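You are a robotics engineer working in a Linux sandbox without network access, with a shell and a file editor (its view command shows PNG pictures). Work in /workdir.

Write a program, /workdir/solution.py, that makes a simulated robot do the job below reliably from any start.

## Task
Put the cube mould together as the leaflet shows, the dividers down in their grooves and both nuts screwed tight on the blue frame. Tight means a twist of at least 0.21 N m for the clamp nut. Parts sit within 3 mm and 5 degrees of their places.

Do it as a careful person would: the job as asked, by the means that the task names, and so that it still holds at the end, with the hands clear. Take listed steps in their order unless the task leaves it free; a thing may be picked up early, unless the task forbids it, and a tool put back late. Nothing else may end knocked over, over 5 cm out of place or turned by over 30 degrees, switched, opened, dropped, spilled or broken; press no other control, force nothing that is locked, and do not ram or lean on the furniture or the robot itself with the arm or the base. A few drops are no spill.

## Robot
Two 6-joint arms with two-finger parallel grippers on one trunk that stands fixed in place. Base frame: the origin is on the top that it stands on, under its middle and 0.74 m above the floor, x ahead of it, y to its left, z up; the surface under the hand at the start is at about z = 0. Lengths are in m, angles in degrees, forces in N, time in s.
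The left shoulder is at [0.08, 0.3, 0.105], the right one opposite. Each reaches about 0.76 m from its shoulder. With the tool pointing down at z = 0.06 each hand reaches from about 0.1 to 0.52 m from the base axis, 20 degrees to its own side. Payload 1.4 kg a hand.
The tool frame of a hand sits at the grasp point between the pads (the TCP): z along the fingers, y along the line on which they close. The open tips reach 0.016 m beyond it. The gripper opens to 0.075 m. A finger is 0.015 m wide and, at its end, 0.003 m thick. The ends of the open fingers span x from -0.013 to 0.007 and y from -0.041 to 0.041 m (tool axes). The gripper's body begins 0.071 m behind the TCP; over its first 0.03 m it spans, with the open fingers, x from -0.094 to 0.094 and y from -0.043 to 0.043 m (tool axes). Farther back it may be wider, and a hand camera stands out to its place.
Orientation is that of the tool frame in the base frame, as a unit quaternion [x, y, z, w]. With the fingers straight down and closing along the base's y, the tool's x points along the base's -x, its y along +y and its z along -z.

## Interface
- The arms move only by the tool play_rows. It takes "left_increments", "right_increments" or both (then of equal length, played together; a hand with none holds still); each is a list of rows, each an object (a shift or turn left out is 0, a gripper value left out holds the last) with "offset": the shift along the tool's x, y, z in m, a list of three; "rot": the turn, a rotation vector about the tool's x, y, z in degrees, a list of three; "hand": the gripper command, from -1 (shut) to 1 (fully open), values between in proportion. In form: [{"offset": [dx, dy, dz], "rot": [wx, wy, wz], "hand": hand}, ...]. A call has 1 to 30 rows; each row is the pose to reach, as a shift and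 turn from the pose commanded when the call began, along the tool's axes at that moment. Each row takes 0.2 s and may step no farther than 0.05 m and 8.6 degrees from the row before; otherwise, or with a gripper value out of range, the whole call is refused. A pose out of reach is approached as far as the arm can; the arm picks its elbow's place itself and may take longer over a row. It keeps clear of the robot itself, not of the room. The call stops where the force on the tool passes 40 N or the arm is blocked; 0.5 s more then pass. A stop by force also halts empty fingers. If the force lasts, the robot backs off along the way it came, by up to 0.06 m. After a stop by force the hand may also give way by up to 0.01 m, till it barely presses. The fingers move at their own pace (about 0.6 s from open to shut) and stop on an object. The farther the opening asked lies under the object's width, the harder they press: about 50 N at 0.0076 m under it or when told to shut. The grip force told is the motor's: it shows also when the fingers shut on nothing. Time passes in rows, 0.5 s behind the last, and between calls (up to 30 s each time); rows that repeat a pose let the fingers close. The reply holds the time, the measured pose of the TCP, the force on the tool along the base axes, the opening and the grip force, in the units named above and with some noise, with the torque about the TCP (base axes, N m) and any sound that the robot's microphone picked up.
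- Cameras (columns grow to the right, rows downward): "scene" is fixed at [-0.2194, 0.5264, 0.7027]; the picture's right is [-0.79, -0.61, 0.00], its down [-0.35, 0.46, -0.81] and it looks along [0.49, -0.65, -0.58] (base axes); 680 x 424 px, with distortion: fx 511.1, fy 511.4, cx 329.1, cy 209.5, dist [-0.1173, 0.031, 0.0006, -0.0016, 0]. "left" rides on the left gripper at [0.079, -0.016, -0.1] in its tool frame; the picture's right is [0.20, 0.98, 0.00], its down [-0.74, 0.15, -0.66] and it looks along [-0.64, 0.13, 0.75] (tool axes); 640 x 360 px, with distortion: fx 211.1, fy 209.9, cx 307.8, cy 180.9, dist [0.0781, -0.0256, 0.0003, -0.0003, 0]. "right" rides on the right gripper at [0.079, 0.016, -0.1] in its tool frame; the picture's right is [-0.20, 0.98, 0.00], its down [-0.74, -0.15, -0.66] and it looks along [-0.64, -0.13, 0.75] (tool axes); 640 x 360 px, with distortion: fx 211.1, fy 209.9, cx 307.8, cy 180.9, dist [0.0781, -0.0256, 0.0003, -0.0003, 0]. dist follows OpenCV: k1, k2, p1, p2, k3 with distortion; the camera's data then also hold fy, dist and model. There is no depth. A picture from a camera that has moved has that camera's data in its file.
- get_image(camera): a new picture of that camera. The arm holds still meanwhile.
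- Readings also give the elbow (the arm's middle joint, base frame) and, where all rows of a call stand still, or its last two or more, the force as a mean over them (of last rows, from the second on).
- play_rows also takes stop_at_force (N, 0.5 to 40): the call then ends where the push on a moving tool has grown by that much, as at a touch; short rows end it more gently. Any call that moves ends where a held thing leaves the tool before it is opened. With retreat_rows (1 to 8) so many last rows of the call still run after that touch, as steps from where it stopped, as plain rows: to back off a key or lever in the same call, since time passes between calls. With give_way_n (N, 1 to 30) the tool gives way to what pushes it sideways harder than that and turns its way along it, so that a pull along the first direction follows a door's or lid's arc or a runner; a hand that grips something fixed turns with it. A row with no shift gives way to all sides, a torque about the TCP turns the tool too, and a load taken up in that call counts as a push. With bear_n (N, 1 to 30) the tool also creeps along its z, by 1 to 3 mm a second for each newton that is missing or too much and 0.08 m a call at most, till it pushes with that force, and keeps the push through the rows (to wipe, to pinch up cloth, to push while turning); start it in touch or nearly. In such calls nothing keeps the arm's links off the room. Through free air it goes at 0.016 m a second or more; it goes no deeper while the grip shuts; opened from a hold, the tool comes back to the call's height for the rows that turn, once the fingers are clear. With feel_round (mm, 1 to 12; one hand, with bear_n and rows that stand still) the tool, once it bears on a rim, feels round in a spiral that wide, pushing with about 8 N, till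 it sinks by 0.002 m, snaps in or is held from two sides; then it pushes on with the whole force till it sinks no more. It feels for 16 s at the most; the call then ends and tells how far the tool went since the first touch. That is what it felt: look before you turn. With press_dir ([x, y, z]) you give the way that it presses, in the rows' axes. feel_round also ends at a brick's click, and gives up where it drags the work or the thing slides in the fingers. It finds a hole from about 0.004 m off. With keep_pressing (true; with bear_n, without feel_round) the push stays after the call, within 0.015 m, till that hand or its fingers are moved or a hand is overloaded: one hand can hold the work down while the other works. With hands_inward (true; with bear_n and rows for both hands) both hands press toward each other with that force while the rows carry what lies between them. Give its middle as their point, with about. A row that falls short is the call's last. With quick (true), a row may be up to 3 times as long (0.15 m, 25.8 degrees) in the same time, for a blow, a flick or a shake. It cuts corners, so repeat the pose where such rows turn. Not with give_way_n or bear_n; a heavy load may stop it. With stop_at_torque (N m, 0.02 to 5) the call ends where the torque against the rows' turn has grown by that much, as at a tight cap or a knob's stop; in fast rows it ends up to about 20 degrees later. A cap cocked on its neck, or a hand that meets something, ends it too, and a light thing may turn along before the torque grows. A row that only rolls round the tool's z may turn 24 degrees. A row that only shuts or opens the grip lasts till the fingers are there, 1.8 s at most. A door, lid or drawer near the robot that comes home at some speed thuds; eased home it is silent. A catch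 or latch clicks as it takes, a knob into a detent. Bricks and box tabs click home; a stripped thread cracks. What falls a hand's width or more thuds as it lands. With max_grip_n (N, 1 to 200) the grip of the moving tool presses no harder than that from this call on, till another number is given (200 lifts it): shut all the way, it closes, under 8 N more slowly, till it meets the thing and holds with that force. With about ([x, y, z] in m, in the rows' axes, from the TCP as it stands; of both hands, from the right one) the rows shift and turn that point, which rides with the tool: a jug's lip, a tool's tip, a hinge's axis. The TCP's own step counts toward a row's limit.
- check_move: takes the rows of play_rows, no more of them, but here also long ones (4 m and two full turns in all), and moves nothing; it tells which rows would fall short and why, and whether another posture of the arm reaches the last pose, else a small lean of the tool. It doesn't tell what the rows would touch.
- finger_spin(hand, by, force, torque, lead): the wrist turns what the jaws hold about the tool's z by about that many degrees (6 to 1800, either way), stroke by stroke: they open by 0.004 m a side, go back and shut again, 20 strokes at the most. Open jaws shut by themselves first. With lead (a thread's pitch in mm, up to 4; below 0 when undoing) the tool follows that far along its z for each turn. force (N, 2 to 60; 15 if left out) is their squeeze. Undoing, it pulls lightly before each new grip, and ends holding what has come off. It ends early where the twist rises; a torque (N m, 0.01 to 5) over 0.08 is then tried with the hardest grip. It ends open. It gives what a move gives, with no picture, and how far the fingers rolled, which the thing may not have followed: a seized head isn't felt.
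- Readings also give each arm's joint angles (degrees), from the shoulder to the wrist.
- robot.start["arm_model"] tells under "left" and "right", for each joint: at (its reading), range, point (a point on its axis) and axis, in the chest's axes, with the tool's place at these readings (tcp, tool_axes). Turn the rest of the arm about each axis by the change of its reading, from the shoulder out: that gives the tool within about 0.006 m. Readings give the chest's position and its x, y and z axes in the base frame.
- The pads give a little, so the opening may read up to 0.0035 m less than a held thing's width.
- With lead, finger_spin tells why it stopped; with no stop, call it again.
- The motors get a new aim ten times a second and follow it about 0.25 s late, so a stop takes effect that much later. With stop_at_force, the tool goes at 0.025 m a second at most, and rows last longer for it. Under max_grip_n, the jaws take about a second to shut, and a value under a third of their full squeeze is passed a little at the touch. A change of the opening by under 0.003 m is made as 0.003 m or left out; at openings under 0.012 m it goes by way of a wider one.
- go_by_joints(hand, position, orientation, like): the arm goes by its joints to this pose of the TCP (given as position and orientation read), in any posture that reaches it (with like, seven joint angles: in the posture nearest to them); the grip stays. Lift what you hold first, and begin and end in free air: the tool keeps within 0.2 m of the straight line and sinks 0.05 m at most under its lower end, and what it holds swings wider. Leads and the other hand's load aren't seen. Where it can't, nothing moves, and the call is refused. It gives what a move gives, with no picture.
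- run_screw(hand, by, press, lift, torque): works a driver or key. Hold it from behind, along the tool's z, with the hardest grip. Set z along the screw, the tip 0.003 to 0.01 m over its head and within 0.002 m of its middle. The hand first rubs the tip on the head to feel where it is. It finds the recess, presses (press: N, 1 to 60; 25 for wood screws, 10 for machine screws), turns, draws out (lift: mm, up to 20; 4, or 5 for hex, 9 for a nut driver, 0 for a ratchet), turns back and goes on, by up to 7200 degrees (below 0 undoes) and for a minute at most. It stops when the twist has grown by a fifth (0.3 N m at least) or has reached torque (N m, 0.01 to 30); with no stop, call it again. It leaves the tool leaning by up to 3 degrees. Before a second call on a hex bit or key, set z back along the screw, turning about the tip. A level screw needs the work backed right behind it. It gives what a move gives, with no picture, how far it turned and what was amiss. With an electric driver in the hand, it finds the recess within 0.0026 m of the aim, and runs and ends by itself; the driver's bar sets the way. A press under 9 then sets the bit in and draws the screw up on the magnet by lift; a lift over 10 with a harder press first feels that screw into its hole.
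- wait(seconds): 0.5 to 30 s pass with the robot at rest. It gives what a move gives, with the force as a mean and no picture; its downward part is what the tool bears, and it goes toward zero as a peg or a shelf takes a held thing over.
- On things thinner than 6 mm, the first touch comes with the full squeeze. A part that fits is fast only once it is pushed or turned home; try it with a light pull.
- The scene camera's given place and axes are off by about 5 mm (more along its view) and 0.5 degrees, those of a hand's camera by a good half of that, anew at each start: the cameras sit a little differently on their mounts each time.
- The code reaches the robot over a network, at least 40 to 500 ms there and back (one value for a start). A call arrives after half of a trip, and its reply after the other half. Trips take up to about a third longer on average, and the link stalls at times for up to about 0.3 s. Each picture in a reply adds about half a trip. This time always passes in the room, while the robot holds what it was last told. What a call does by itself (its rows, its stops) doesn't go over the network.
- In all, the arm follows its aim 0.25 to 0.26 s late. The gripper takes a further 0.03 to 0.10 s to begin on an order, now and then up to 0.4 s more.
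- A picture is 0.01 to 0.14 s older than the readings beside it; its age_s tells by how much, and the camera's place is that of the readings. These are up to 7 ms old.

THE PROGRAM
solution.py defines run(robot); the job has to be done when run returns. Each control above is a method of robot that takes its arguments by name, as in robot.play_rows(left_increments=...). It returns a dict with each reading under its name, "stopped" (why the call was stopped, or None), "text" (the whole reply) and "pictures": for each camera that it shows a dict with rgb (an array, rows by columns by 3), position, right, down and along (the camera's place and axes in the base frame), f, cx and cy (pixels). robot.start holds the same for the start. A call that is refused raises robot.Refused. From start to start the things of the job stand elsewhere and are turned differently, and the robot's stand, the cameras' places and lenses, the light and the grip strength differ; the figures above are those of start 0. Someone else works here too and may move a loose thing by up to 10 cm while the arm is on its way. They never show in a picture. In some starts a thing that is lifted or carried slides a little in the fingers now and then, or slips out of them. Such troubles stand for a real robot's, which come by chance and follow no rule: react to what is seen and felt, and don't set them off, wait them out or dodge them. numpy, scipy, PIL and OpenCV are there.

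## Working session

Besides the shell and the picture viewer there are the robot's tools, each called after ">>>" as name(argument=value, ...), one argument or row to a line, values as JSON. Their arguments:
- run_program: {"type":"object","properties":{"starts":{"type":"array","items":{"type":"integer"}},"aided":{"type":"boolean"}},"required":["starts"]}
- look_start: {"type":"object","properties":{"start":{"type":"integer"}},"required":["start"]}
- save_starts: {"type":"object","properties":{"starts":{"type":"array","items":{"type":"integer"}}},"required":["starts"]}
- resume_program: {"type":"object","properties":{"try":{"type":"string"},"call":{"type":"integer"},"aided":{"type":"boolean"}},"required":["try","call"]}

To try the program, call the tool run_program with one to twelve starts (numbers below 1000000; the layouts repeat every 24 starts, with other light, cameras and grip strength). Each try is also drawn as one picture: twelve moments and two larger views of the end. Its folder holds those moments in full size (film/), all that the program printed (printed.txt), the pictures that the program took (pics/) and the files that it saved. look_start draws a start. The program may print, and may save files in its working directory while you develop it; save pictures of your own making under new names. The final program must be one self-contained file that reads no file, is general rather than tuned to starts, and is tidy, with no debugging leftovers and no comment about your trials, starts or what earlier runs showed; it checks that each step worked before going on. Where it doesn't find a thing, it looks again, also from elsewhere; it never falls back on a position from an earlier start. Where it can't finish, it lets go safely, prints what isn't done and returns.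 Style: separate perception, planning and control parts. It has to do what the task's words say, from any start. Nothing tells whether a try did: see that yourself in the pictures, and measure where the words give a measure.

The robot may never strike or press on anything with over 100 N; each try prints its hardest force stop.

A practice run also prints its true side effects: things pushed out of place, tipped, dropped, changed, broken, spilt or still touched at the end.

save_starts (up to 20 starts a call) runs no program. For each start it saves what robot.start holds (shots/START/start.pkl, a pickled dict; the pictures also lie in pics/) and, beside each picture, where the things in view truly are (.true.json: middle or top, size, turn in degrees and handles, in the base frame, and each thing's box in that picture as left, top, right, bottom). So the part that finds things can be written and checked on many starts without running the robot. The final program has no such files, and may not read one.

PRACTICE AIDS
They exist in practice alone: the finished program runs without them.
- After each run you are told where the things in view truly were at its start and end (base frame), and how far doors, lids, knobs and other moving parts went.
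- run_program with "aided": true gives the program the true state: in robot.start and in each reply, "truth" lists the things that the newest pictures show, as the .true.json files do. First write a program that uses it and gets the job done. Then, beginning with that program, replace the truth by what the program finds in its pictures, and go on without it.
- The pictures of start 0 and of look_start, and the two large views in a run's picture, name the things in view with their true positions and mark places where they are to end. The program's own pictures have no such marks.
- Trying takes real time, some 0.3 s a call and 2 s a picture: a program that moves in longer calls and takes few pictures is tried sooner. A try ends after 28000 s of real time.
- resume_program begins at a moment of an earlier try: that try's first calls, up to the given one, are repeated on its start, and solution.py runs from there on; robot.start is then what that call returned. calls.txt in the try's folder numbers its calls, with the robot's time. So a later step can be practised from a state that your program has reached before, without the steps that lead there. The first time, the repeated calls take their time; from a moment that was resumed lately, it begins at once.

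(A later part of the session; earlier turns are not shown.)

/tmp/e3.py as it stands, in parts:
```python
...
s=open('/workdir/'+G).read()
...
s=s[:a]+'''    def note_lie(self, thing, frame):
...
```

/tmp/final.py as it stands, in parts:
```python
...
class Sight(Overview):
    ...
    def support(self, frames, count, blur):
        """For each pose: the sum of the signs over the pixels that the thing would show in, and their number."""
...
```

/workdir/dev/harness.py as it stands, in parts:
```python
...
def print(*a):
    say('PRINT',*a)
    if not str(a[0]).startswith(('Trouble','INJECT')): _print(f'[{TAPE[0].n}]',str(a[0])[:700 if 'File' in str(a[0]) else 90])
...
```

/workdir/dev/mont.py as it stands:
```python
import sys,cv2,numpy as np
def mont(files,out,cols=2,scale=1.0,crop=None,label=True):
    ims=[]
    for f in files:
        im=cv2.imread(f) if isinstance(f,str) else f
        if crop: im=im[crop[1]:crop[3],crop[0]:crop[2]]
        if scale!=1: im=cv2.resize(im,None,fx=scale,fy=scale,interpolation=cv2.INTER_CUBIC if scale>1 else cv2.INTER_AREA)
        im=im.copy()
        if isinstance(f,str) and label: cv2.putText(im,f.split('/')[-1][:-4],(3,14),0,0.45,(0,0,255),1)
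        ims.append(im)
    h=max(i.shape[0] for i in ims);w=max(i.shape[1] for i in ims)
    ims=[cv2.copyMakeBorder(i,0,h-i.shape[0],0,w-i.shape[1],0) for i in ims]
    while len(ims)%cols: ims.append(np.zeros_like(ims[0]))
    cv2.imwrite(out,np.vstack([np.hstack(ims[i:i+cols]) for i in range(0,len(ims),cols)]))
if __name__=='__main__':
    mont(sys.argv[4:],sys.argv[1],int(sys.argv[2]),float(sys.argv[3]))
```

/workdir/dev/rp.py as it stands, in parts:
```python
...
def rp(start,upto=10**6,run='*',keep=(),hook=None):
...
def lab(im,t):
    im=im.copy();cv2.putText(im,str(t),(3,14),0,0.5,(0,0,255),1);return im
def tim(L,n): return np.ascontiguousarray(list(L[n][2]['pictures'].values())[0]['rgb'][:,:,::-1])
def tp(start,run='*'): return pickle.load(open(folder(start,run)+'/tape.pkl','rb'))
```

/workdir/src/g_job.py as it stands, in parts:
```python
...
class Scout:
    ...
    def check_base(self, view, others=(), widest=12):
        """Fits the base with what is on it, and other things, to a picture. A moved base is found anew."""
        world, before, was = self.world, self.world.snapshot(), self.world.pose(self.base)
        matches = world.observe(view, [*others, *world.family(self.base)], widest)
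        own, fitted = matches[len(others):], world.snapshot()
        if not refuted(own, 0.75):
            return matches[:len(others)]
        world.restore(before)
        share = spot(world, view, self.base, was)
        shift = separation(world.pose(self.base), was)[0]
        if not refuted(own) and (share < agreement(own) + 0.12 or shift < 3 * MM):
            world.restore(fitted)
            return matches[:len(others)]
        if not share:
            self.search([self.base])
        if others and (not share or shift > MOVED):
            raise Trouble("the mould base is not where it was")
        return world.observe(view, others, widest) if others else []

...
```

>>> run_program(
  starts=[0,1,2,3,4,5,6,7,8,9,10,11],
  aided=true,
)

```text
start 0: the program ran to its end; ended at 1130 s after 566 calls; force stops 0; side effects: none; picture: runs/045_start0/film.png
truly, at the start (base frame, m): mould base middle [0.215, -0.244, 0.047], turned -106.0 degrees; grooved wall middle [0.313, 0.184, 0.025], turned 15.0 degrees; grooved wall middle [0.232, 0.069, 0.025], turned -7.0 degrees; mould divider middle [0.281, -0.502, 0.035], turned -126.0 degrees; mould divider middle [0.255, -0.537, 0.035], turned -126.0 degrees; mould divider middle [0.204, -0.608, 0.035], turned -126.0 degrees; filling frame middle [0.415, -0.386, 0.006], turned -100.0 degrees; clamp nut middle [0.405, 0.025, 0.008], turned -39.0 degrees; clamp nut middle [0.4, -0.168, 0.008], turned 137.0 degrees; leaflet middle [0.598, -0.259, 0.133], turned -91.0 degrees; divider holder middle [0.242, -0.555, 0.011], turned -126.0 degrees
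truly, at the end (base frame, m): mould base middle [0.215, -0.244, 0.047], turned -106.0 degrees; grooved wall middle [0.184, -0.235, 0.037], turned 74.0 degrees; grooved wall middle [0.247, -0.253, 0.037], turned -106.0 degrees; mould divider middle [0.192, -0.325, 0.037], turned -106.0 degrees; mould divider middle [0.207, -0.271, 0.037], turned -106.0 degrees; mould divider middle [0.239, -0.163, 0.037], turned 74.0 degrees; mould divider middle [0.223, -0.217, 0.037], turned -106.0 degrees; filling frame middle [0.215, -0.245, 0.068], turned 74.0 degrees; clamp nut middle [0.248, -0.129, 0.09], turned 23.0 degrees; clamp nut middle [0.181, -0.36, 0.09], turned 86.0 degrees; divider holder middle [0.242, -0.555, 0.011], turned -126.0 degrees
[566] The mould is assembled.

start 1: the program ran to its end; ended at 970 s after 467 calls; force stops 0; side effects: none; picture: runs/045_start1/film.png
truly, at the start (base frame, m): mould base middle [0.333, -0.265, 0.047], turned 133.0 degrees; grooved wall middle [0.503, 0.125, 0.025], turned -15.0 degrees; grooved wall middle [0.138, 0.014, 0.025], turned -99.0 degrees; mould divider middle [0.195, -0.5, 0.035], turned -67.0 degrees; mould divider middle [0.213, -0.541, 0.035], turned -67.0 degrees; mould divider middle [0.23, -0.581, 0.035], turned -67.0 degrees; filling frame middle [0.377, -0.597, 0.006], turned -72.0 degrees; clamp nut middle [0.451, -0.045, 0.008], turned -11.0 degrees; clamp nut middle [0.341, -0.022, 0.008], turned 24.0 degrees; leaflet middle [0.604, -0.25, 0.133], turned -90.0 degrees; divider holder middle [0.204, -0.52, 0.011], turned -67.0 degrees
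truly, at the end (base frame, m): mould base middle [0.333, -0.265, 0.047], turned 133.0 degrees; grooved wall middle [0.358, -0.242, 0.037], turned -47.0 degrees; grooved wall middle [0.309, -0.287, 0.037], turned 133.0 degrees; mould divider middle [0.315, -0.244, 0.037], turned -47.0 degrees; mould divider middle [0.353, -0.285, 0.037], turned -47.0 degrees; mould divider middle [0.391, -0.326, 0.037], turned -47.0 degrees; filling frame middle [0.333, -0.265, 0.068], turned -47.0 degrees; clamp nut middle [0.415, -0.353, 0.09], turned -59.0 degrees; clamp nut middle [0.252, -0.177, 0.09], turned 57.0 degrees; divider holder middle [0.204, -0.52, 0.011], turned -67.0 degrees
[467] The mould is assembled.

start 2: the program ran to its end; ended at 1352 s after 589 calls; force stops 0; side effects: none; picture: runs/045_start2/film.png
truly, at the start (base frame, m): mould base middle [0.395, 0.221, 0.047], turned 22.0 degrees; grooved wall middle [0.707, 0.228, 0.025], turned 153.0 degrees; grooved wall middle [0.495, 0.543, 0.025], turned -175.0 degrees; mould divider middle [0.219, 0.097, 0.035], turned -132.0 degrees; mould divider middle [0.19, 0.064, 0.035], turned -132.0 degrees; mould divider middle [0.16, 0.031, 0.035], turned -132.0 degrees; mould divider middle [0.131, -0.001, 0.035], turned -132.0 degrees; filling frame middle [0.202, -0.123, 0.006], turned -135.0 degrees; clamp nut middle [0.33, 0.384, 0.008], turned 43.0 degrees; clamp nut middle [0.586, 0.324, 0.008], turned 46.0 degrees; leaflet middle [0.535, -0.027, 0.133], turned -138.0 degrees; divider holder middle [0.175, 0.048, 0.011], turned -132.0 degrees
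truly, at the end (base frame, m): mould base middle [0.395, 0.221, 0.047], turned 22.0 degrees; grooved wall middle [0.408, 0.191, 0.037], turned -158.0 degrees; grooved wall middle [0.383, 0.252, 0.037], turned 22.0 degrees; mould divider middle [0.473, 0.253, 0.037], turned -158.0 degrees; mould divider middle [0.421, 0.232, 0.037], turned -158.0 degrees; mould divider middle [0.37, 0.211, 0.037], turned -158.0 degrees; filling frame middle [0.394, 0.222, 0.068], turned 22.0 degrees; clamp nut middle [0.284, 0.177, 0.09], turned 86.0 degrees; clamp nut middle [0.507, 0.266, 0.09], turned -139.0 degrees
[589] The mould is assembled.

start 3: the program ran to its end; ended at 1160 s after 552 calls; force stops 0; side effects: none; picture: runs/045_start3/film.png
truly, at the start (base frame, m): mould base middle [0.274, -0.324, 0.047], turned 8.0 degrees; grooved wall middle [0.444, 0.089, 0.025], turned -39.0 degrees; grooved wall middle [0.145, 0.009, 0.025], turned -70.0 degrees; mould divider middle [0.18, -0.465, 0.035], turned -66.0 degrees; mould divider middle [0.197, -0.505, 0.035], turned -66.0 degrees; mould divider middle [0.215, -0.546, 0.035], turned -66.0 degrees; mould divider middle [0.233, -0.586, 0.035], turned -66.0 degrees; filling frame middle [0.528, -0.602, 0.006], turned -39.0 degrees; clamp nut middle [0.38, -0.145, 0.008], turned -175.0 degrees; clamp nut middle [0.386, -0.196, 0.008], turned 111.0 degrees; leaflet middle [0.604, -0.253, 0.133], turned -88.0 degrees; divider holder middle [0.206, -0.525, 0.011], turned -66.0 degrees
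truly, at the end (base frame, m): mould base middle [0.274, -0.324, 0.047], turned 8.0 degrees; grooved wall middle [0.269, -0.291, 0.037], turned 8.0 degrees; grooved wall middle [0.278, -0.357, 0.037], turned -172.0 degrees; mould divider middle [0.302, -0.32, 0.037], turned -172.0 degrees; mould divider middle [0.191, -0.335, 0.037], turned -172.0 degrees; mould divider middle [0.357, -0.312, 0.037], turned 8.0 degrees; filling frame middle [0.274, -0.324, 0.068], turned 8.0 degrees; clamp nut middle [0.392, -0.307, 0.09], turned 32.0 degrees; clamp nut middle [0.155, -0.341, 0.09], turned -36.0 degrees; divider holder middle [0.206, -0.525, 0.011], turned -66.0 degrees
[552] The mould is assembled.

start 4: the program ran to its end; ended at 915 s after 440 calls; force stops 0; side effects: none; picture: runs/045_start4/film.png
truly, at the start (base frame, m): mould base middle [0.238, -0.1, 0.047], turned 157.0 degrees; grooved wall middle [0.351, 0.144, 0.025], turned -119.0 degrees; grooved wall middle [0.229, 0.213, 0.025], turned 104.0 degrees; mould divider middle [0.256, -0.283, 0.035], turned -81.0 degrees; mould divider middle [0.263, -0.326, 0.035], turned -81.0 degrees; mould divider middle [0.27, -0.37, 0.035], turned -81.0 degrees; mould divider middle [0.276, -0.413, 0.035], turned -81.0 degrees; filling frame middle [0.42, -0.514, 0.006], turned -176.0 degrees; clamp nut middle [0.52, 0.211, 0.008], turned 15.0 degrees; clamp nut middle [0.091, 0.128, 0.008], turned 178.0 degrees; divider holder middle [0.266, -0.348, 0.011], turned -81.0 degrees; leaflet middle [0.546, -0.078, 0.133], turned -93.0 degrees
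truly, at the end (base frame, m): mould base middle [0.238, -0.1, 0.047], turned 157.0 degrees; grooved wall middle [0.251, -0.07, 0.037], turned -23.0 degrees; grooved wall middle [0.225, -0.131, 0.037], turned 157.0 degrees; mould divider middle [0.213, -0.089, 0.037], turned -23.0 degrees; mould divider middle [0.264, -0.111, 0.037], turned -24.0 degrees; mould divider middle [0.316, -0.133, 0.037], turned -23.0 degrees; filling frame middle [0.237, -0.101, 0.068], turned 157.0 degrees; clamp nut middle [0.128, -0.053, 0.09], turned -48.0 degrees; clamp nut middle [0.348, -0.148, 0.09], turned 98.0 degrees; divider holder middle [0.266, -0.348, 0.011], turned -81.0 degrees
[440] The mould is assembled.

start 5: the program ran to its end; ended at 1480 s after 628 calls; force stops 0; side effects: none; picture: runs/045_start5/film.png
truly, at the start (base frame, m): mould base middle [0.311, -0.266, 0.047], turned 131.0 degrees; grooved wall middle [0.488, 0.106, 0.025], turned 170.0 degrees; grooved wall middle [0.127, 0.086, 0.025], turned 86.0 degrees; mould divider middle [0.196, -0.483, 0.035], turned -124.0 degrees; mould divider middle [0.172, -0.519, 0.035], turned -124.0 degrees; mould divider middle [0.147, -0.556, 0.035], turned -124.0 degrees; mould divider middle [0.123, -0.593, 0.035], turned -124.0 degrees; filling frame middle [0.465, -0.593, 0.006], turned 26.0 degrees; clamp nut middle [0.287, -0.021, 0.008], turned 34.0 degrees; clamp nut middle [0.269, -0.081, 0.008], turned -156.0 degrees; leaflet middle [0.567, -0.242, 0.133], turned -90.0 degrees; divider holder middle [0.16, -0.538, 0.011], turned -124.0 degrees
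truly, at the end (base frame, m): mould base middle [0.311, -0.266, 0.047], turned 131.0 degrees; grooved wall middle [0.286, -0.288, 0.037], turned 131.0 degrees; grooved wall middle [0.337, -0.245, 0.037], turned -49.0 degrees; mould divider middle [0.33, -0.287, 0.037], turned -49.0 degrees; mould divider middle [0.366, -0.33, 0.037], turned -49.0 degrees; mould divider middle [0.256, -0.203, 0.037], turned -50.0 degrees; mould divider middle [0.293, -0.245, 0.037], turned -50.0 degrees; filling frame middle [0.311, -0.266, 0.068], turned -49.0 degrees; clamp nut middle [0.233, -0.175, 0.09], turned 65.0 degrees; divider holder middle [0.16, -0.537, 0.011], turned -124.0 degrees
[627] Giving up: a nut is not to be seen
[628] Not done: a nut is not in its place; a nut is not tight

start 6: the program ran to its end; ended at 1026 s after 472 calls; force stops 0; side effects: none; picture: runs/045_start6/film.png
truly, at the start (base frame, m): mould base middle [0.255, -0.07, 0.047], turned -76.0 degrees; grooved wall middle [0.405, 0.237, 0.025], turned 169.0 degrees; grooved wall middle [0.231, 0.258, 0.025], turned -88.0 degrees; mould divider middle [0.231, -0.303, 0.035], turned -113.0 degrees; mould divider middle [0.213, -0.343, 0.035], turned -113.0 degrees; mould divider middle [0.196, -0.384, 0.035], turned -113.0 degrees; mould divider middle [0.179, -0.424, 0.035], turned -113.0 degrees; filling frame middle [0.504, -0.424, 0.006], turned -143.0 degrees; clamp nut middle [0.156, 0.138, 0.008], turned -92.0 degrees; clamp nut middle [0.387, -0.049, 0.008], turned -168.0 degrees; divider holder middle [0.205, -0.364, 0.011], turned -113.0 degrees; leaflet middle [0.605, -0.058, 0.133], turned -89.0 degrees
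truly, at the end (base frame, m): mould base middle [0.255, -0.07, 0.047], turned -75.0 degrees; grooved wall middle [0.223, -0.078, 0.037], turned 105.0 degrees; grooved wall middle [0.287, -0.061, 0.037], turned -76.0 degrees; mould divider middle [0.248, -0.043, 0.037], turned -77.0 degrees; mould divider middle [0.276, -0.151, 0.037], turned -76.0 degrees; mould divider middle [0.262, -0.097, 0.037], turned -76.0 degrees; mould divider middle [0.234, 0.012, 0.037], turned 104.0 degrees; filling frame middle [0.255, -0.07, 0.068], turned 105.0 degrees; clamp nut middle [0.225, 0.047, 0.09], turned 93.0 degrees; clamp nut middle [0.285, -0.186, 0.09], turned 156.0 degrees; divider holder middle [0.21, -0.352, 0.011], turned -113.0 degrees
[472] The mould is assembled.

start 7: the program ran to its end; ended at 1561 s after 630 calls; force stops 0; side effects: none; picture: runs/045_start7/film.png
truly, at the start (base frame, m): mould base middle [0.304, -0.065, 0.047], turned -95.0 degrees; grooved wall middle [0.232, 0.256, 0.025], turned 85.0 degrees; grooved wall middle [0.44, 0.267, 0.025], turned -4.0 degrees; mould divider middle [0.232, -0.255, 0.035], turned -103.0 degrees; mould divider middle [0.222, -0.298, 0.035], turned -103.0 degrees; mould divider middle [0.212, -0.341, 0.035], turned -103.0 degrees; mould divider middle [0.202, -0.384, 0.035], turned -103.0 degrees; filling frame middle [0.374, -0.45, 0.006], turned -92.0 degrees; clamp nut middle [0.409, -0.094, 0.008], turned 112.0 degrees; clamp nut middle [0.091, 0.116, 0.008], turned 162.0 degrees; divider holder middle [0.217, -0.32, 0.011], turned -103.0 degrees; leaflet middle [0.601, -0.037, 0.133], turned -93.0 degrees
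truly, at the end (base frame, m): mould base middle [0.304, -0.065, 0.047], turned -95.0 degrees; grooved wall middle [0.27, -0.063, 0.037], turned 85.0 degrees; grooved wall middle [0.337, -0.069, 0.037], turned -95.0 degrees; mould divider middle [0.307, -0.038, 0.037], turned -95.0 degrees; mould divider middle [0.3, -0.094, 0.037], turned -95.0 degrees; mould divider middle [0.296, -0.149, 0.037], turned -95.0 degrees; filling frame middle [0.303, -0.066, 0.068], turned 85.0 degrees; clamp nut middle [0.314, 0.054, 0.09], turned 89.0 degrees; clamp nut middle [0.293, -0.185, 0.09], turned 107.0 degrees; divider holder middle [0.217, -0.32, 0.011], turned -103.0 degrees
[630] The mould is assembled.

start 8: the program ran to its end; ended at 1381 s after 644 calls; force stops 0; side effects: none; picture: runs/045_start8/film.png
truly, at the start (base frame, m): mould base middle [0.242, 0.115, 0.047], turned 160.0 degrees; grooved wall middle [0.449, 0.169, 0.025], turned 97.0 degrees; grooved wall middle [0.253, 0.383, 0.025], turned 4.0 degrees; mould divider middle [0.26, -0.171, 0.035], turned -90.0 degrees; mould divider middle [0.261, -0.215, 0.035], turned -90.0 degrees; mould divider middle [0.261, -0.259, 0.035], turned -90.0 degrees; mould divider middle [0.261, -0.303, 0.035], turned -90.0 degrees; filling frame middle [0.456, -0.366, 0.006], turned 138.0 degrees; clamp nut middle [0.506, 0.409, 0.008], turned 156.0 degrees; clamp nut middle [0.361, 0.312, 0.008], turned 3.0 degrees; divider holder middle [0.261, -0.237, 0.011], turned -90.0 degrees; leaflet middle [0.601, 0.147, 0.133], turned -88.0 degrees
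truly, at the end (base frame, m): mould base middle [0.242, 0.115, 0.047], turned 160.0 degrees; grooved wall middle [0.231, 0.084, 0.037], turned 160.0 degrees; grooved wall middle [0.254, 0.146, 0.037], turned -20.0 degrees; mould divider middle [0.269, 0.104, 0.037], turned -21.0 degrees; mould divider middle [0.216, 0.124, 0.037], turned -21.0 degrees; mould divider middle [0.321, 0.085, 0.037], turned -21.0 degrees; filling frame middle [0.242, 0.115, 0.068], turned -20.0 degrees; clamp nut middle [0.13, 0.156, 0.09], turned 55.0 degrees; divider holder middle [0.26, -0.236, 0.011], turned -90.0 degrees
[644] The mould is assembled.

start 9: the program ran to its end; ended at 1254 s after 587 calls; force stops 0; side effects: none; picture: runs/045_start9/film.png
truly, at the start (base frame, m): mould base middle [0.239, -0.02, 0.047], turned 83.0 degrees; grooved wall middle [0.369, 0.382, 0.025], turned 113.0 degrees; grooved wall middle [0.109, 0.064, 0.025], turned 95.0 degrees; mould divider middle [0.231, -0.216, 0.035], turned -73.0 degrees; mould divider middle [0.243, -0.258, 0.035], turned -73.0 degrees; mould divider middle [0.256, -0.301, 0.035], turned -73.0 degrees; mould divider middle [0.268, -0.343, 0.035], turned -73.0 degrees; filling frame middle [0.458, -0.369, 0.006], turned -71.0 degrees; clamp nut middle [0.233, 0.213, 0.008], turned -41.0 degrees; clamp nut middle [0.403, 0.089, 0.008], turned -95.0 degrees; divider holder middle [0.249, -0.279, 0.011], turned -73.0 degrees; leaflet middle [0.559, 0.001, 0.133], turned -90.0 degrees
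truly, at the end (base frame, m): mould base middle [0.24, -0.019, 0.047], turned 83.0 degrees; grooved wall middle [0.273, -0.023, 0.037], turned -97.0 degrees; grooved wall middle [0.207, -0.015, 0.037], turned 83.0 degrees; mould divider middle [0.229, -0.102, 0.037], turned -97.0 degrees; mould divider middle [0.236, -0.047, 0.037], turned -97.0 degrees; filling frame middle [0.24, -0.019, 0.068], turned 83.0 degrees; clamp nut middle [0.225, -0.138, 0.09], turned -24.0 degrees; divider holder middle [0.248, -0.279, 0.011], turned -74.0 degrees
[587] The mould is assembled.

start 10: the program ran to its end; ended at 1224 s after 539 calls; force stops 0; side effects: none; picture: runs/045_start10/film.png
truly, at the start (base frame, m): mould base middle [0.295, -0.058, 0.047], turned 72.0 degrees; grooved wall middle [0.42, 0.206, 0.025], turned 89.0 degrees; grooved wall middle [0.217, 0.229, 0.025], turned -106.0 degrees; mould divider middle [0.264, -0.302, 0.035], turned -95.0 degrees; mould divider middle [0.26, -0.346, 0.035], turned -95.0 degrees; mould divider middle [0.257, -0.39, 0.035], turned -95.0 degrees; mould divider middle [0.253, -0.433, 0.035], turned -95.0 degrees; filling frame middle [0.468, -0.38, 0.006], turned -3.0 degrees; clamp nut middle [0.309, 0.149, 0.008], turned 120.0 degrees; clamp nut middle [0.546, 0.235, 0.008], turned 31.0 degrees; divider holder middle [0.259, -0.368, 0.011], turned -95.0 degrees; leaflet middle [0.572, -0.098, 0.133], turned -92.0 degrees
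truly, at the end (base frame, m): mould base middle [0.295, -0.058, 0.047], turned 72.0 degrees; grooved wall middle [0.327, -0.069, 0.037], turned -108.0 degrees; grooved wall middle [0.264, -0.048, 0.037], turned 72.0 degrees; mould divider middle [0.303, -0.032, 0.037], turned -108.0 degrees; mould divider middle [0.321, 0.022, 0.037], turned -108.0 degrees; filling frame middle [0.295, -0.059, 0.068], turned 72.0 degrees; clamp nut middle [0.332, 0.056, 0.09], turned -169.0 degrees; divider holder middle [0.259, -0.367, 0.011], turned -95.0 degrees
[539] The mould is assembled.

start 11: the program ran to its end; ended at 1019 s after 521 calls; force stops 0; side effects: none; picture: runs/045_start11/film.png
truly, at the start (base frame, m): mould base middle [0.296, -0.095, 0.047], turned 101.0 degrees; grooved wall middle [0.454, 0.23, 0.025], turned -162.0 degrees; grooved wall middle [0.223, 0.252, 0.025], turned -88.0 degrees; mould divider middle [0.153, -0.394, 0.035], turned -59.0 degrees; mould divider middle [0.176, -0.432, 0.035], turned -59.0 degrees; mould divider middle [0.198, -0.47, 0.035], turned -59.0 degrees; mould divider middle [0.22, -0.508, 0.035], turned -59.0 degrees; filling frame middle [0.388, -0.564, 0.006], turned -90.0 degrees; clamp nut middle [0.137, 0.01, 0.008], turned -24.0 degrees; clamp nut middle [0.103, -0.091, 0.008], turned -133.0 degrees; divider holder middle [0.187, -0.451, 0.011], turned -59.0 degrees; leaflet middle [0.547, -0.057, 0.133], turned -98.0 degrees
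truly, at the end (base frame, m): mould base middle [0.297, -0.095, 0.047], turned 101.0 degrees; grooved wall middle [0.264, -0.102, 0.037], turned 101.0 degrees; grooved wall middle [0.329, -0.088, 0.037], turned -79.0 degrees; mould divider middle [0.313, -0.178, 0.037], turned -78.0 degrees; mould divider middle [0.302, -0.122, 0.037], turned -78.0 degrees; mould divider middle [0.28, -0.012, 0.037], turned 102.0 degrees; mould divider middle [0.291, -0.068, 0.037], turned -78.0 degrees; filling frame middle [0.296, -0.096, 0.068], turned 101.0 degrees; clamp nut middle [0.32, -0.213, 0.09], turned 177.0 degrees; clamp nut middle [0.273, 0.023, 0.09], turned -97.0 degrees; divider holder middle [0.187, -0.451, 0.011], turned -59.0 degrees
[521] The mould is assembled.
```

```bash
cd /workdir; for d in runs/045_start*; do echo "$(basename $d): $(grep -E 'Trouble|INJECT' $d/log.txt | sed -E 's/PRINT Trouble: //;s/PRINT INJECT (\w+).*/*\1/;s/the //g;s/(left|right) arm was stopped: stopped in row [0-9]+ \((left|right) hand\): //;s/held thing left.*/SLIP/;s/is not where it was/moved/' | grep -v "no longer in" | cut -c1-60 | tr '\n' ';')"; done; grep -n "INJECT nut" -A40 runs/045_start5/log.txt | cut -c1-160 | head -70
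```

```text
045_start0: [59] SLIP;[90] *wall;[279] *divider;[422] *frame;[470] SLIP;[520] SLIP;
045_start1: [53] *wall;[250] *divider;[376] *frame;
045_start10: [52] *wall;[186] *divider;[363] frame moved;[403] *nut;
045_start11: [83] *wall;[140] *divider;[373] *frame;[400] frame was not gripped;[451] *nut;
045_start2: [55] *wall;[96] wall was not taken over;[290] *divider;[383] *frame;[466] *nut;
045_start3: [61] *wall;[170] *divider;[280] holder moved;[357] *frame;[435] *nut;
045_start4: [60] *wall;[145] *divider;[298] *frame;[352] *nut;[400] nut moved;
045_start5: [72] *wall;[177] SLIP;[368] *frame;[449] *nut;
045_start6: [49] *wall;[131] *divider;[288] SLIP;[304] holder moved;[376] *frame;
045_start7: [73] *wall;[190] *divider;[213] divider was not gripped;[439] *frame;[495] *nut;
045_start8: [101] *wall;[139] left arm fell short of its way;[179] SLIP;[310] *divider;[405] SLIP;[421] holder moved;[501] *frame;[570] nut moved;[581] *nut;
045_start9: [60] *wall;[78] wall moved;[237] *divider;[291] left arm fell short of its way;[296] left arm fell short of its way;[463] *frame;[543] *nut;
276:[449] PRINT INJECT nut (0.360,-0.290,0.113,-73)
277-[450] PRINT Trouble: the nut is no longer in the hand
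278-[451] search []
279-[451]   search []
280-[459]   sign 3 1.13
281-[459] find_fallen 3 nut [ 363. -214.    8.] up [ 0.  0. -1.] [[369.0, -213.0, 8.0, 180]]
282-[463]   sign 5 1.38
283-[463] find_fallen 5 nut [ 363. -214.    8.] up [ 0.   -0.01 -1.  ] [[369.0, -213.0, 8.0, 180]]
284-[463] hold nut left cost 9.1 -> table (0.366,0.142,0.015,65) up [-1.  0.  0.]
285-[463] take_up nut left lean 48 at [-7.1   0.   -1.41] width 29 fallen True
286-[466]   sign 1 0.65
287-[473]   close_on True gap 0.0286 miss [-0.9  0.6  0.3 -0.2 -0.3  0.2]
288-[475]   take_up gap 0.0286 sag [ 0.37 -0.99  3.64] F [ 1.  -1.2 -0.2] M [0.01 0.   0.  ]
289-[480]   press_down miss [-3.3 -0.5 -0.1  0.1 -0.4  0.2] F [ 0.  -0.3  4.2]
290-[483] search []
291-[483]   search []
292-[491]   sign 3 0.73
293-[491] find_fallen 3 none
294-[498]   sign 3 0.29
295-[498] find_fallen 3 none
296-[506]   sign 3 0.14
297-[506] find_fallen 3 none
298-[512]   sign 3 0.0
299-[512] find_fallen 3 none
300-[519]   sign 3 0.37
301-[519] find_fallen 3 none
302-[525]   sign 3 0.49
303-[525] find_fallen 3 none
304-[532]   sign 3 0.15
305-[532] find_fallen 3 none
306-[539]   sign 3 0.52
307-[539] find_fallen 3 none
308-[545]   sign 3 0.44
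309-[545] find_fallen 3 none
310-[551]   sign 3 0.72
311-[551] find_fallen 3 none
312-[558]   sign 3 0.68
313-[558] find_fallen 3 none
314-[564]   sign 3 0.31
315-[564] find_fallen 3 none
316-[570]   sign 3 0.6
```

View /workdir/runs/045_start5/film.png

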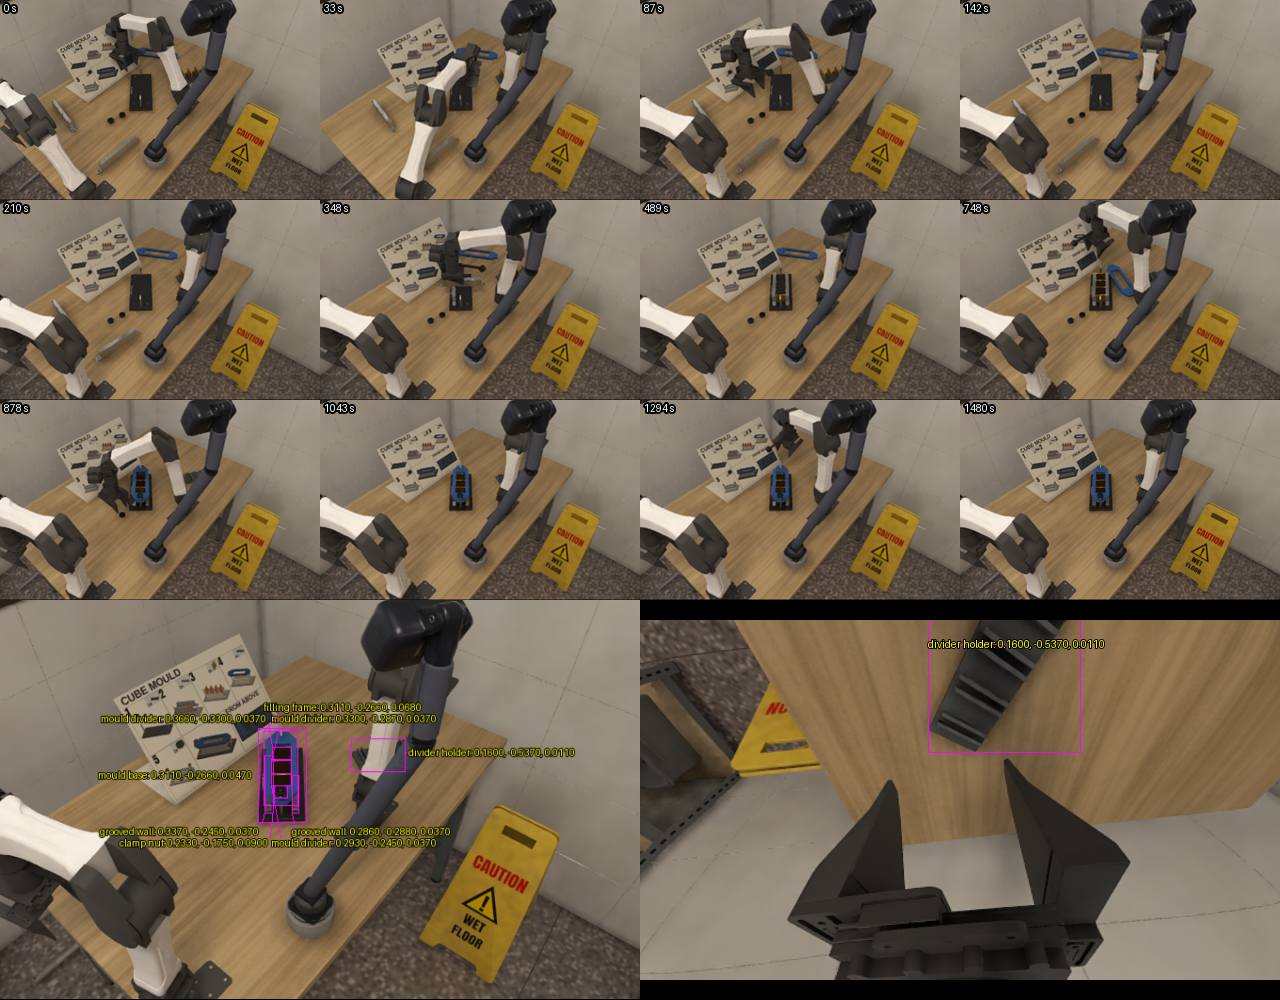

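```bash
cd /workdir; python3 - <<'E'
import sys;sys.path.insert(0,'/workdir/dev')
from rp import *
L=tp(5,'045')
ims=[]
for n in range(474,512):
    e=L[n]
    if isinstance(e[2],dict):
        print(n,e[0],e[2].get('clock'),e[2].get('left_finger_gap'),np.round(e[2].get('left_position',[0]),3),[(np.round(u['centre'],3).tolist(),u.get('tilt')) for u in e[2].get('truth') or [] if 'nut' in u['name']],[l for l in e[2].get('text','').split('\n') if 'heard' in l])
        if e[0]=='get_image' and len(ims)<6: ims.append(lab(tim(L,n),n))
mont(ims,'/workdir/pics/m.png',3)
E
```

```text
474 play_rows 974.4 0.0286 [ 0.37  -0.216  0.063] [([0.233, -0.175, 0.09], 0), ([0.37, -0.213, 0.045], 179)] []
475 play_rows 975.5 0.0286 [ 0.371 -0.217  0.063] [([0.233, -0.175, 0.09], 0), ([0.371, -0.213, 0.044], 180)] []
476 play_rows 979.8 0.0286 [0.372 0.125 0.061] [([0.233, -0.175, 0.09], 0), ([0.376, 0.14, 0.051], 92)] []
477 play_rows 981.5 0.0286 [0.371 0.126 0.035] [([0.233, -0.175, 0.09], 0), ([0.375, 0.14, 0.025], 92)] []
478 play_rows 982.6 0.0286 [0.372 0.128 0.032] [([0.233, -0.175, 0.09], 0), ([0.377, 0.143, 0.023], 91)] []
479 play_rows 983.7 0.0286 [0.37  0.13  0.032] [([0.233, -0.175, 0.09], 0), ([0.375, 0.145, 0.023], 91)] []
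480 play_rows 985.5 0.0286 [0.372 0.129 0.024] [([0.233, -0.175, 0.09], 0), ([0.376, 0.144, 0.015], 91)] []
481 play_rows 986.6 0.0286 [0.371 0.128 0.024] [([0.233, -0.175, 0.09], 0), ([0.377, 0.144, 0.015], 91)] []
482 play_rows 988.3 0.0385 [0.372 0.127 0.025] [([0.233, -0.175, 0.09], 0), ([0.381, 0.142, 0.015], 90)] []
483 play_rows 990.2 0.0385 [0.372 0.127 0.064] [([0.233, -0.175, 0.09], 0), ([0.369, 0.147, 0.015], 90)] []
484 play_rows 992.3 0.0385 [0.374 0.127 0.118] [([0.233, -0.175, 0.09], 0), ([0.369, 0.147, 0.015], 90)] []
485 play_rows 993.4 0.0385 [0.374 0.127 0.118] [([0.233, -0.175, 0.09], 0), ([0.369, 0.147, 0.015], 90)] []
486 play_rows 995.5 0.075 [0.407 0.067 0.176] [([0.233, -0.175, 0.09], 0), ([0.369, 0.147, 0.015], 90)] []
487 get_image None None [0] [([0.233, -0.175, 0.09], 0), ([0.369, 0.147, 0.015], 90)] []
488 play_rows 999.3 0.075 [0.355 0.181 0.156] [([0.233, -0.175, 0.09], 0), ([0.369, 0.147, 0.015], 90)] []
489 get_image None None [0] [([0.233, -0.175, 0.09], 0), ([0.369, 0.147, 0.015], 90)] []
490 play_rows 1003.1 0.075 [0.452 0.167 0.192] [([0.233, -0.175, 0.09], 0), ([0.369, 0.147, 0.015], 90)] []
491 get_image None None [0] [([0.233, -0.175, 0.09], 0), ([0.369, 0.147, 0.015], 90)] []
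492 play_rows 1014.2 0.075 [0.256 0.351 0.185] [([0.233, -0.175, 0.09], 0), ([0.369, 0.147, 0.015], 90)] []
493 play_rows 1019.6 0.075 [0.256 0.351 0.185] [([0.233, -0.175, 0.09], 0), ([0.369, 0.147, 0.015], 90)] []
494 get_image None None [0] [([0.233, -0.175, 0.09], 0), ([0.369, 0.147, 0.015], 90)] []
495 play_rows 1022.4 0.075 [0.256 0.351 0.185] [([0.233, -0.175, 0.09], 0), ([0.369, 0.147, 0.015], 90)] []
496 get_image None None [0] [([0.233, -0.175, 0.09], 0), ([0.369, 0.147, 0.015], 90)] []
497 play_rows 1029.6 0.075 [0.256 0.351 0.185] [([0.233, -0.175, 0.09], 0), ([0.369, 0.147, 0.015], 90)] []
498 get_image None None [0] [([0.233, -0.175, 0.09], 0), ([0.369, 0.147, 0.015], 90)] []
499 play_rows 1042.9 0.075 [0.256 0.351 0.185] [([0.233, -0.175, 0.09], 0), ([0.369, 0.147, 0.015], 90)] []
500 play_rows 1045.7 0.075 [0.192 0.194 0.158] [([0.233, -0.175, 0.09], 0), ([0.369, 0.147, 0.015], 90)] []
501 get_image None None [0] [([0.233, -0.175, 0.09], 0), ([0.369, 0.147, 0.015], 90)] []
502 play_rows 1053.4 0.075 [0.229 0.048 0.161] [([0.233, -0.175, 0.09], 0), ([0.369, 0.147, 0.015], 90)] []
503 play_rows 1054.5 0.075 [0.228 0.045 0.161] [([0.233, -0.175, 0.09], 0), ([0.369, 0.147, 0.015], 90)] []
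504 get_image None None [0] [([0.233, -0.175, 0.09], 0), ([0.369, 0.147, 0.015], 90)] []
505 play_rows 1061.9 0.075 [0.125 0.112 0.162] [([0.233, -0.175, 0.09], 0), ([0.369, 0.147, 0.015], 90)] []
506 get_image None None [0] [([0.233, -0.175, 0.09], 0), ([0.369, 0.147, 0.015], 90)] []
507 play_rows 1072.3 0.075 [0.591 0.128 0.177] [([0.233, -0.175, 0.09], 0), ([0.369, 0.147, 0.015], 90)] []
508 get_image None None [0] [([0.233, -0.175, 0.09], 0), ([0.369, 0.147, 0.015], 90)] []
509 play_rows 1078.7 0.075 [0.559 0.195 0.134] [([0.233, -0.175, 0.09], 0), ([0.369, 0.147, 0.015], 90)] []
510 get_image None None [0] [([0.233, -0.175, 0.09], 0), ([0.369, 0.147, 0.015], 90)] []
511 play_rows 1082.1 0.075 [0.529 0.096 0.141] [([0.233, -0.175, 0.09], 0), ([0.369, 0.147, 0.015], 90)] []
```

View /workdir/pics/m.png

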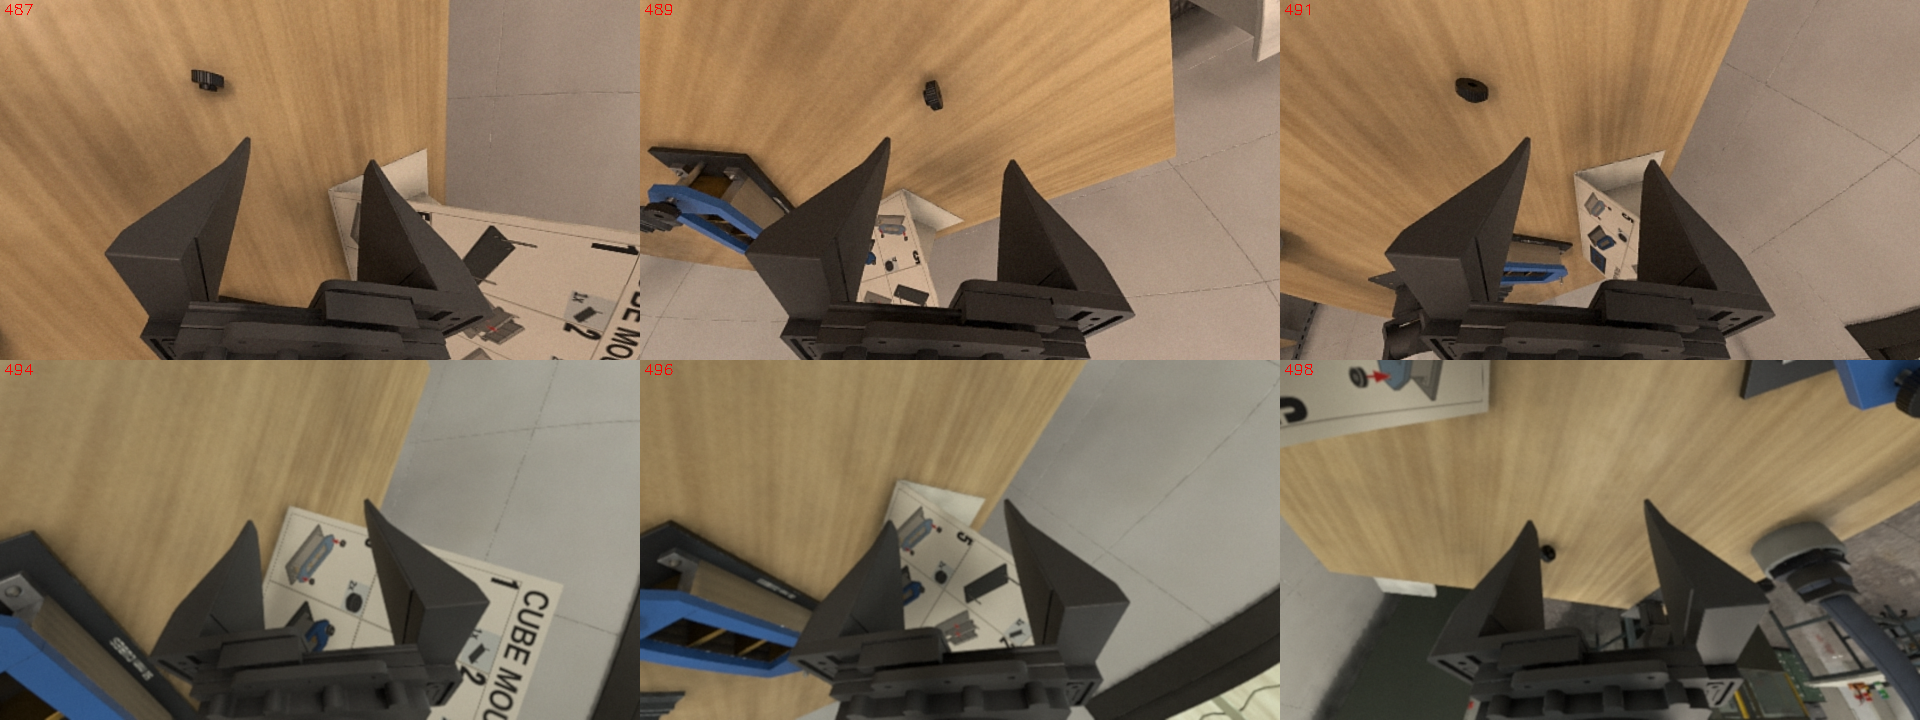

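```bash
cd /workdir; export OMP_NUM_THREADS=1; cat > /tmp/n.py <<'E'
import sys;sys.path.insert(0,'/workdir/dev')
from rp import *
st,run=int(sys.argv[1]),sys.argv[2]
def hook(ns,R):
    ms=ns['mean_sign']
    def mean_sign(S,F):
        r=ms(S,F)
        if S[0].shape.name=='nut' and len(S)>1:
            c=ns['apply'](F,S[0].shape.solids.centre)
            per=[s.support(F[None],700,0.7)[:,0] for s in S]
            tr=[(np.array(u['centre'])*1000).round().tolist()+[u.get('tilt')] for u in R.L[R.n][2].get('truth') or [] if 'nut' in u['name'] and np.linalg.norm(u['centre']-c)<0.04]
            print(R.n,round(r,2),(c*1000).round(),F[2,:3].round(1),[f'{a/max(b,1):.2f}/{b:.0f}' for a,b in per],tr,flush=True)
        return r
    ns['mean_sign']=mean_sign
rp(st,run=run,hook=hook)
E
time python3 /tmp/n.py 5 045; grep -h -B1 "find_fallen . nut" runs/0[2-4]*/log.txt | grep sign | awk '{print $3,$4}' | sort | awk '{a[$1]=a[$1]" "$2} END{for(k in a) print k":"a[k]}'
```

```text
459 1.13 [ 363. -214.    8.] [ 0.  0. -1.] ['1.00/23', '1.14/990', '0.00/0'] [[369.0, -213.0, 8.0, 180]]
463 1.38 [ 363. -214.   10.] [ 0. -0. -1.] ['0.77/15', '1.13/1003', '0.00/0', '1.32/765', '1.81/742'] [[369.0, -213.0, 8.0, 180]]
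491 0.73 [362. 148.  15.] [-0.  1. -0.] ['0.89/459', '0.73/409', '0.62/582'] [[369.0, 147.0, 15.0, 90]]
498 0.29 [ 264. -162.   14.] [-0.3 -1.   0.1] ['0.29/1373', '0.36/680', '0.08/249'] []
506 0.14 [ 88. 248. 125.] [ 0. -0. -1.] ['0.25/4465', '0.00/844', '-0.02/2085'] []
512 0.0 [0. 0. 8.] [0. 0. 1.] ['0.00/0', '0.00/0', '0.00/0'] []
519 0.37 [ 216. -182.   17.] [-0.9  0.  -0.5] ['-0.98/13', '0.15/430', '0.51/783'] []
525 0.49 [ 500. -196.   51.] [-1. -0.  0.] ['0.59/989', '0.19/355', '0.00/0'] []
532 0.15 [-26. 274. 116.] [-0.  0. -1.] ['0.00/0', '0.25/3995', '-0.01/2585'] []
539 0.52 [ -1. -82. 142.] [ 0.2  0.9 -0.5] ['0.00/0', '0.00/735', '0.62/3464'] []
545 0.44 [ 260. -222.   67.] [ 0.1 -0.8  0.5] ['0.43/792', '0.47/1386', '0.42/1102'] []
551 0.72 [ 259. -220.   80.] [ 0.9 -0.   0.5] ['1.05/483', '0.25/94', '0.35/326'] []
558 0.68 [ 495. -271.   41.] [0.6 0.8 0.1] ['0.93/419', '0.40/231', '0.26/98'] []
564 0.31 [ 268. -220.   36.] [-0.5  0.6  0.5] ['0.48/733', '0.52/869', '0.03/1034'] []
570 0.6 [ 320. -328.   15.] [ 1. -0.  0.] ['0.60/1047', '0.00/0', '0.00/0'] []
576 0.7 [ 345. -372.   17.] [ 1. -0.  0.] ['0.71/370', '0.00/0', '0.68/374'] []
583 0.52 [ 132. -549.   35.] [-0. -1. -0.] ['-0.03/510', '0.84/1155', '0.30/424'] []
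589 0.13 [ 420. -337.    8.] [ 0. -0. -1.] ['0.00/0', '0.05/1097', '0.24/837'] []
595 0.83 [ 105. -582.   18.] [-0.6 -0.   0.8] ['0.28/263', '1.03/1278', '-0.07/114'] []
602 0.36 [ 355. -400.   14.] [-0.5  0.1  0.9] ['0.00/0', '0.45/403', '0.00/0'] []
608 0.7 [ 150. -530.   39.] [ 0.5 -0.8 -0.3] ['0.24/360', '0.86/1042', '0.69/449'] []
614 0.0 [0. 0. 8.] [0. 0. 1.] ['0.00/0', '0.00/0', '0.00/0'] []
621 0.7 [ 162. -519.   19.] [0.8 0.1 0.6] ['1.03/946', '0.40/541', '0.33/385'] []
627 0.0 [0. 0. 8.] [0. 0. 1.] ['0.00/0', '0.00/0', '0.00/0'] []
3: 0.85 0.85 0.87 0.87 0.89 0.9 0.96 0.97 0.97 0.98 0.98 0.98 0.99 0.99 1.0 1.01 1.02 1.02 1.02 1.03 1.03 1.05 1.05 1.06 1.07 1.07 1.07 1.07 1.07 1.07 1.08 1.1 1.1 1.1 1.1 1.11 1.11 1.11 1.12 1.13 1.13 1.13 1.14 1.15 1.15 1.16 1.17 1.18 1.18 1.18 1.19 1.2 1.21 1.21 1.22 1.23 1.24 1.24 1.29 1.29 1.3 1.32 1.33 1.34 1.37 1.37 1.38 1.39 1.43 1.44 1.47 1.48 1.49 1.5 1.51 1.51 1.52 1.53 1.54 1.55 1.55 1.55 1.57 1.57 1.57 1.59 1.62 1.66 1.66 1.67 1.67 1.68 1.7 1.71 1.74 1.76
5: 0.85 0.86 0.88 0.91 0.93 0.93 0.94 0.94 0.94 0.95 0.95 0.97 0.98 0.98 0.99 1.0 1.0 1.01 1.05 1.05 1.05 1.05 1.05 1.05 1.06 1.06 1.07 1.07 1.07 1.07 1.08 1.08 1.08 1.09 1.1 1.11 1.12 1.12 1.13 1.13 1.13 1.13 1.15 1.16 1.17 1.18 1.19 1.21 1.24 1.28 1.29 1.31 1.32 1.32 1.34 1.37 1.38 1.38 1.39 1.41 1.43 1.44 1.44 1.45 1.46 1.47 1.48 1.48 1.49 1.5 1.5 1.5 1.51 1.51 1.51 1.54 1.55 1.55 1.58 1.59 1.59 1.59 1.59 1.61 1.63 1.66 1.67 1.77
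real	5m59.245s
user	5m48.355s
sys	0m8.088s
```

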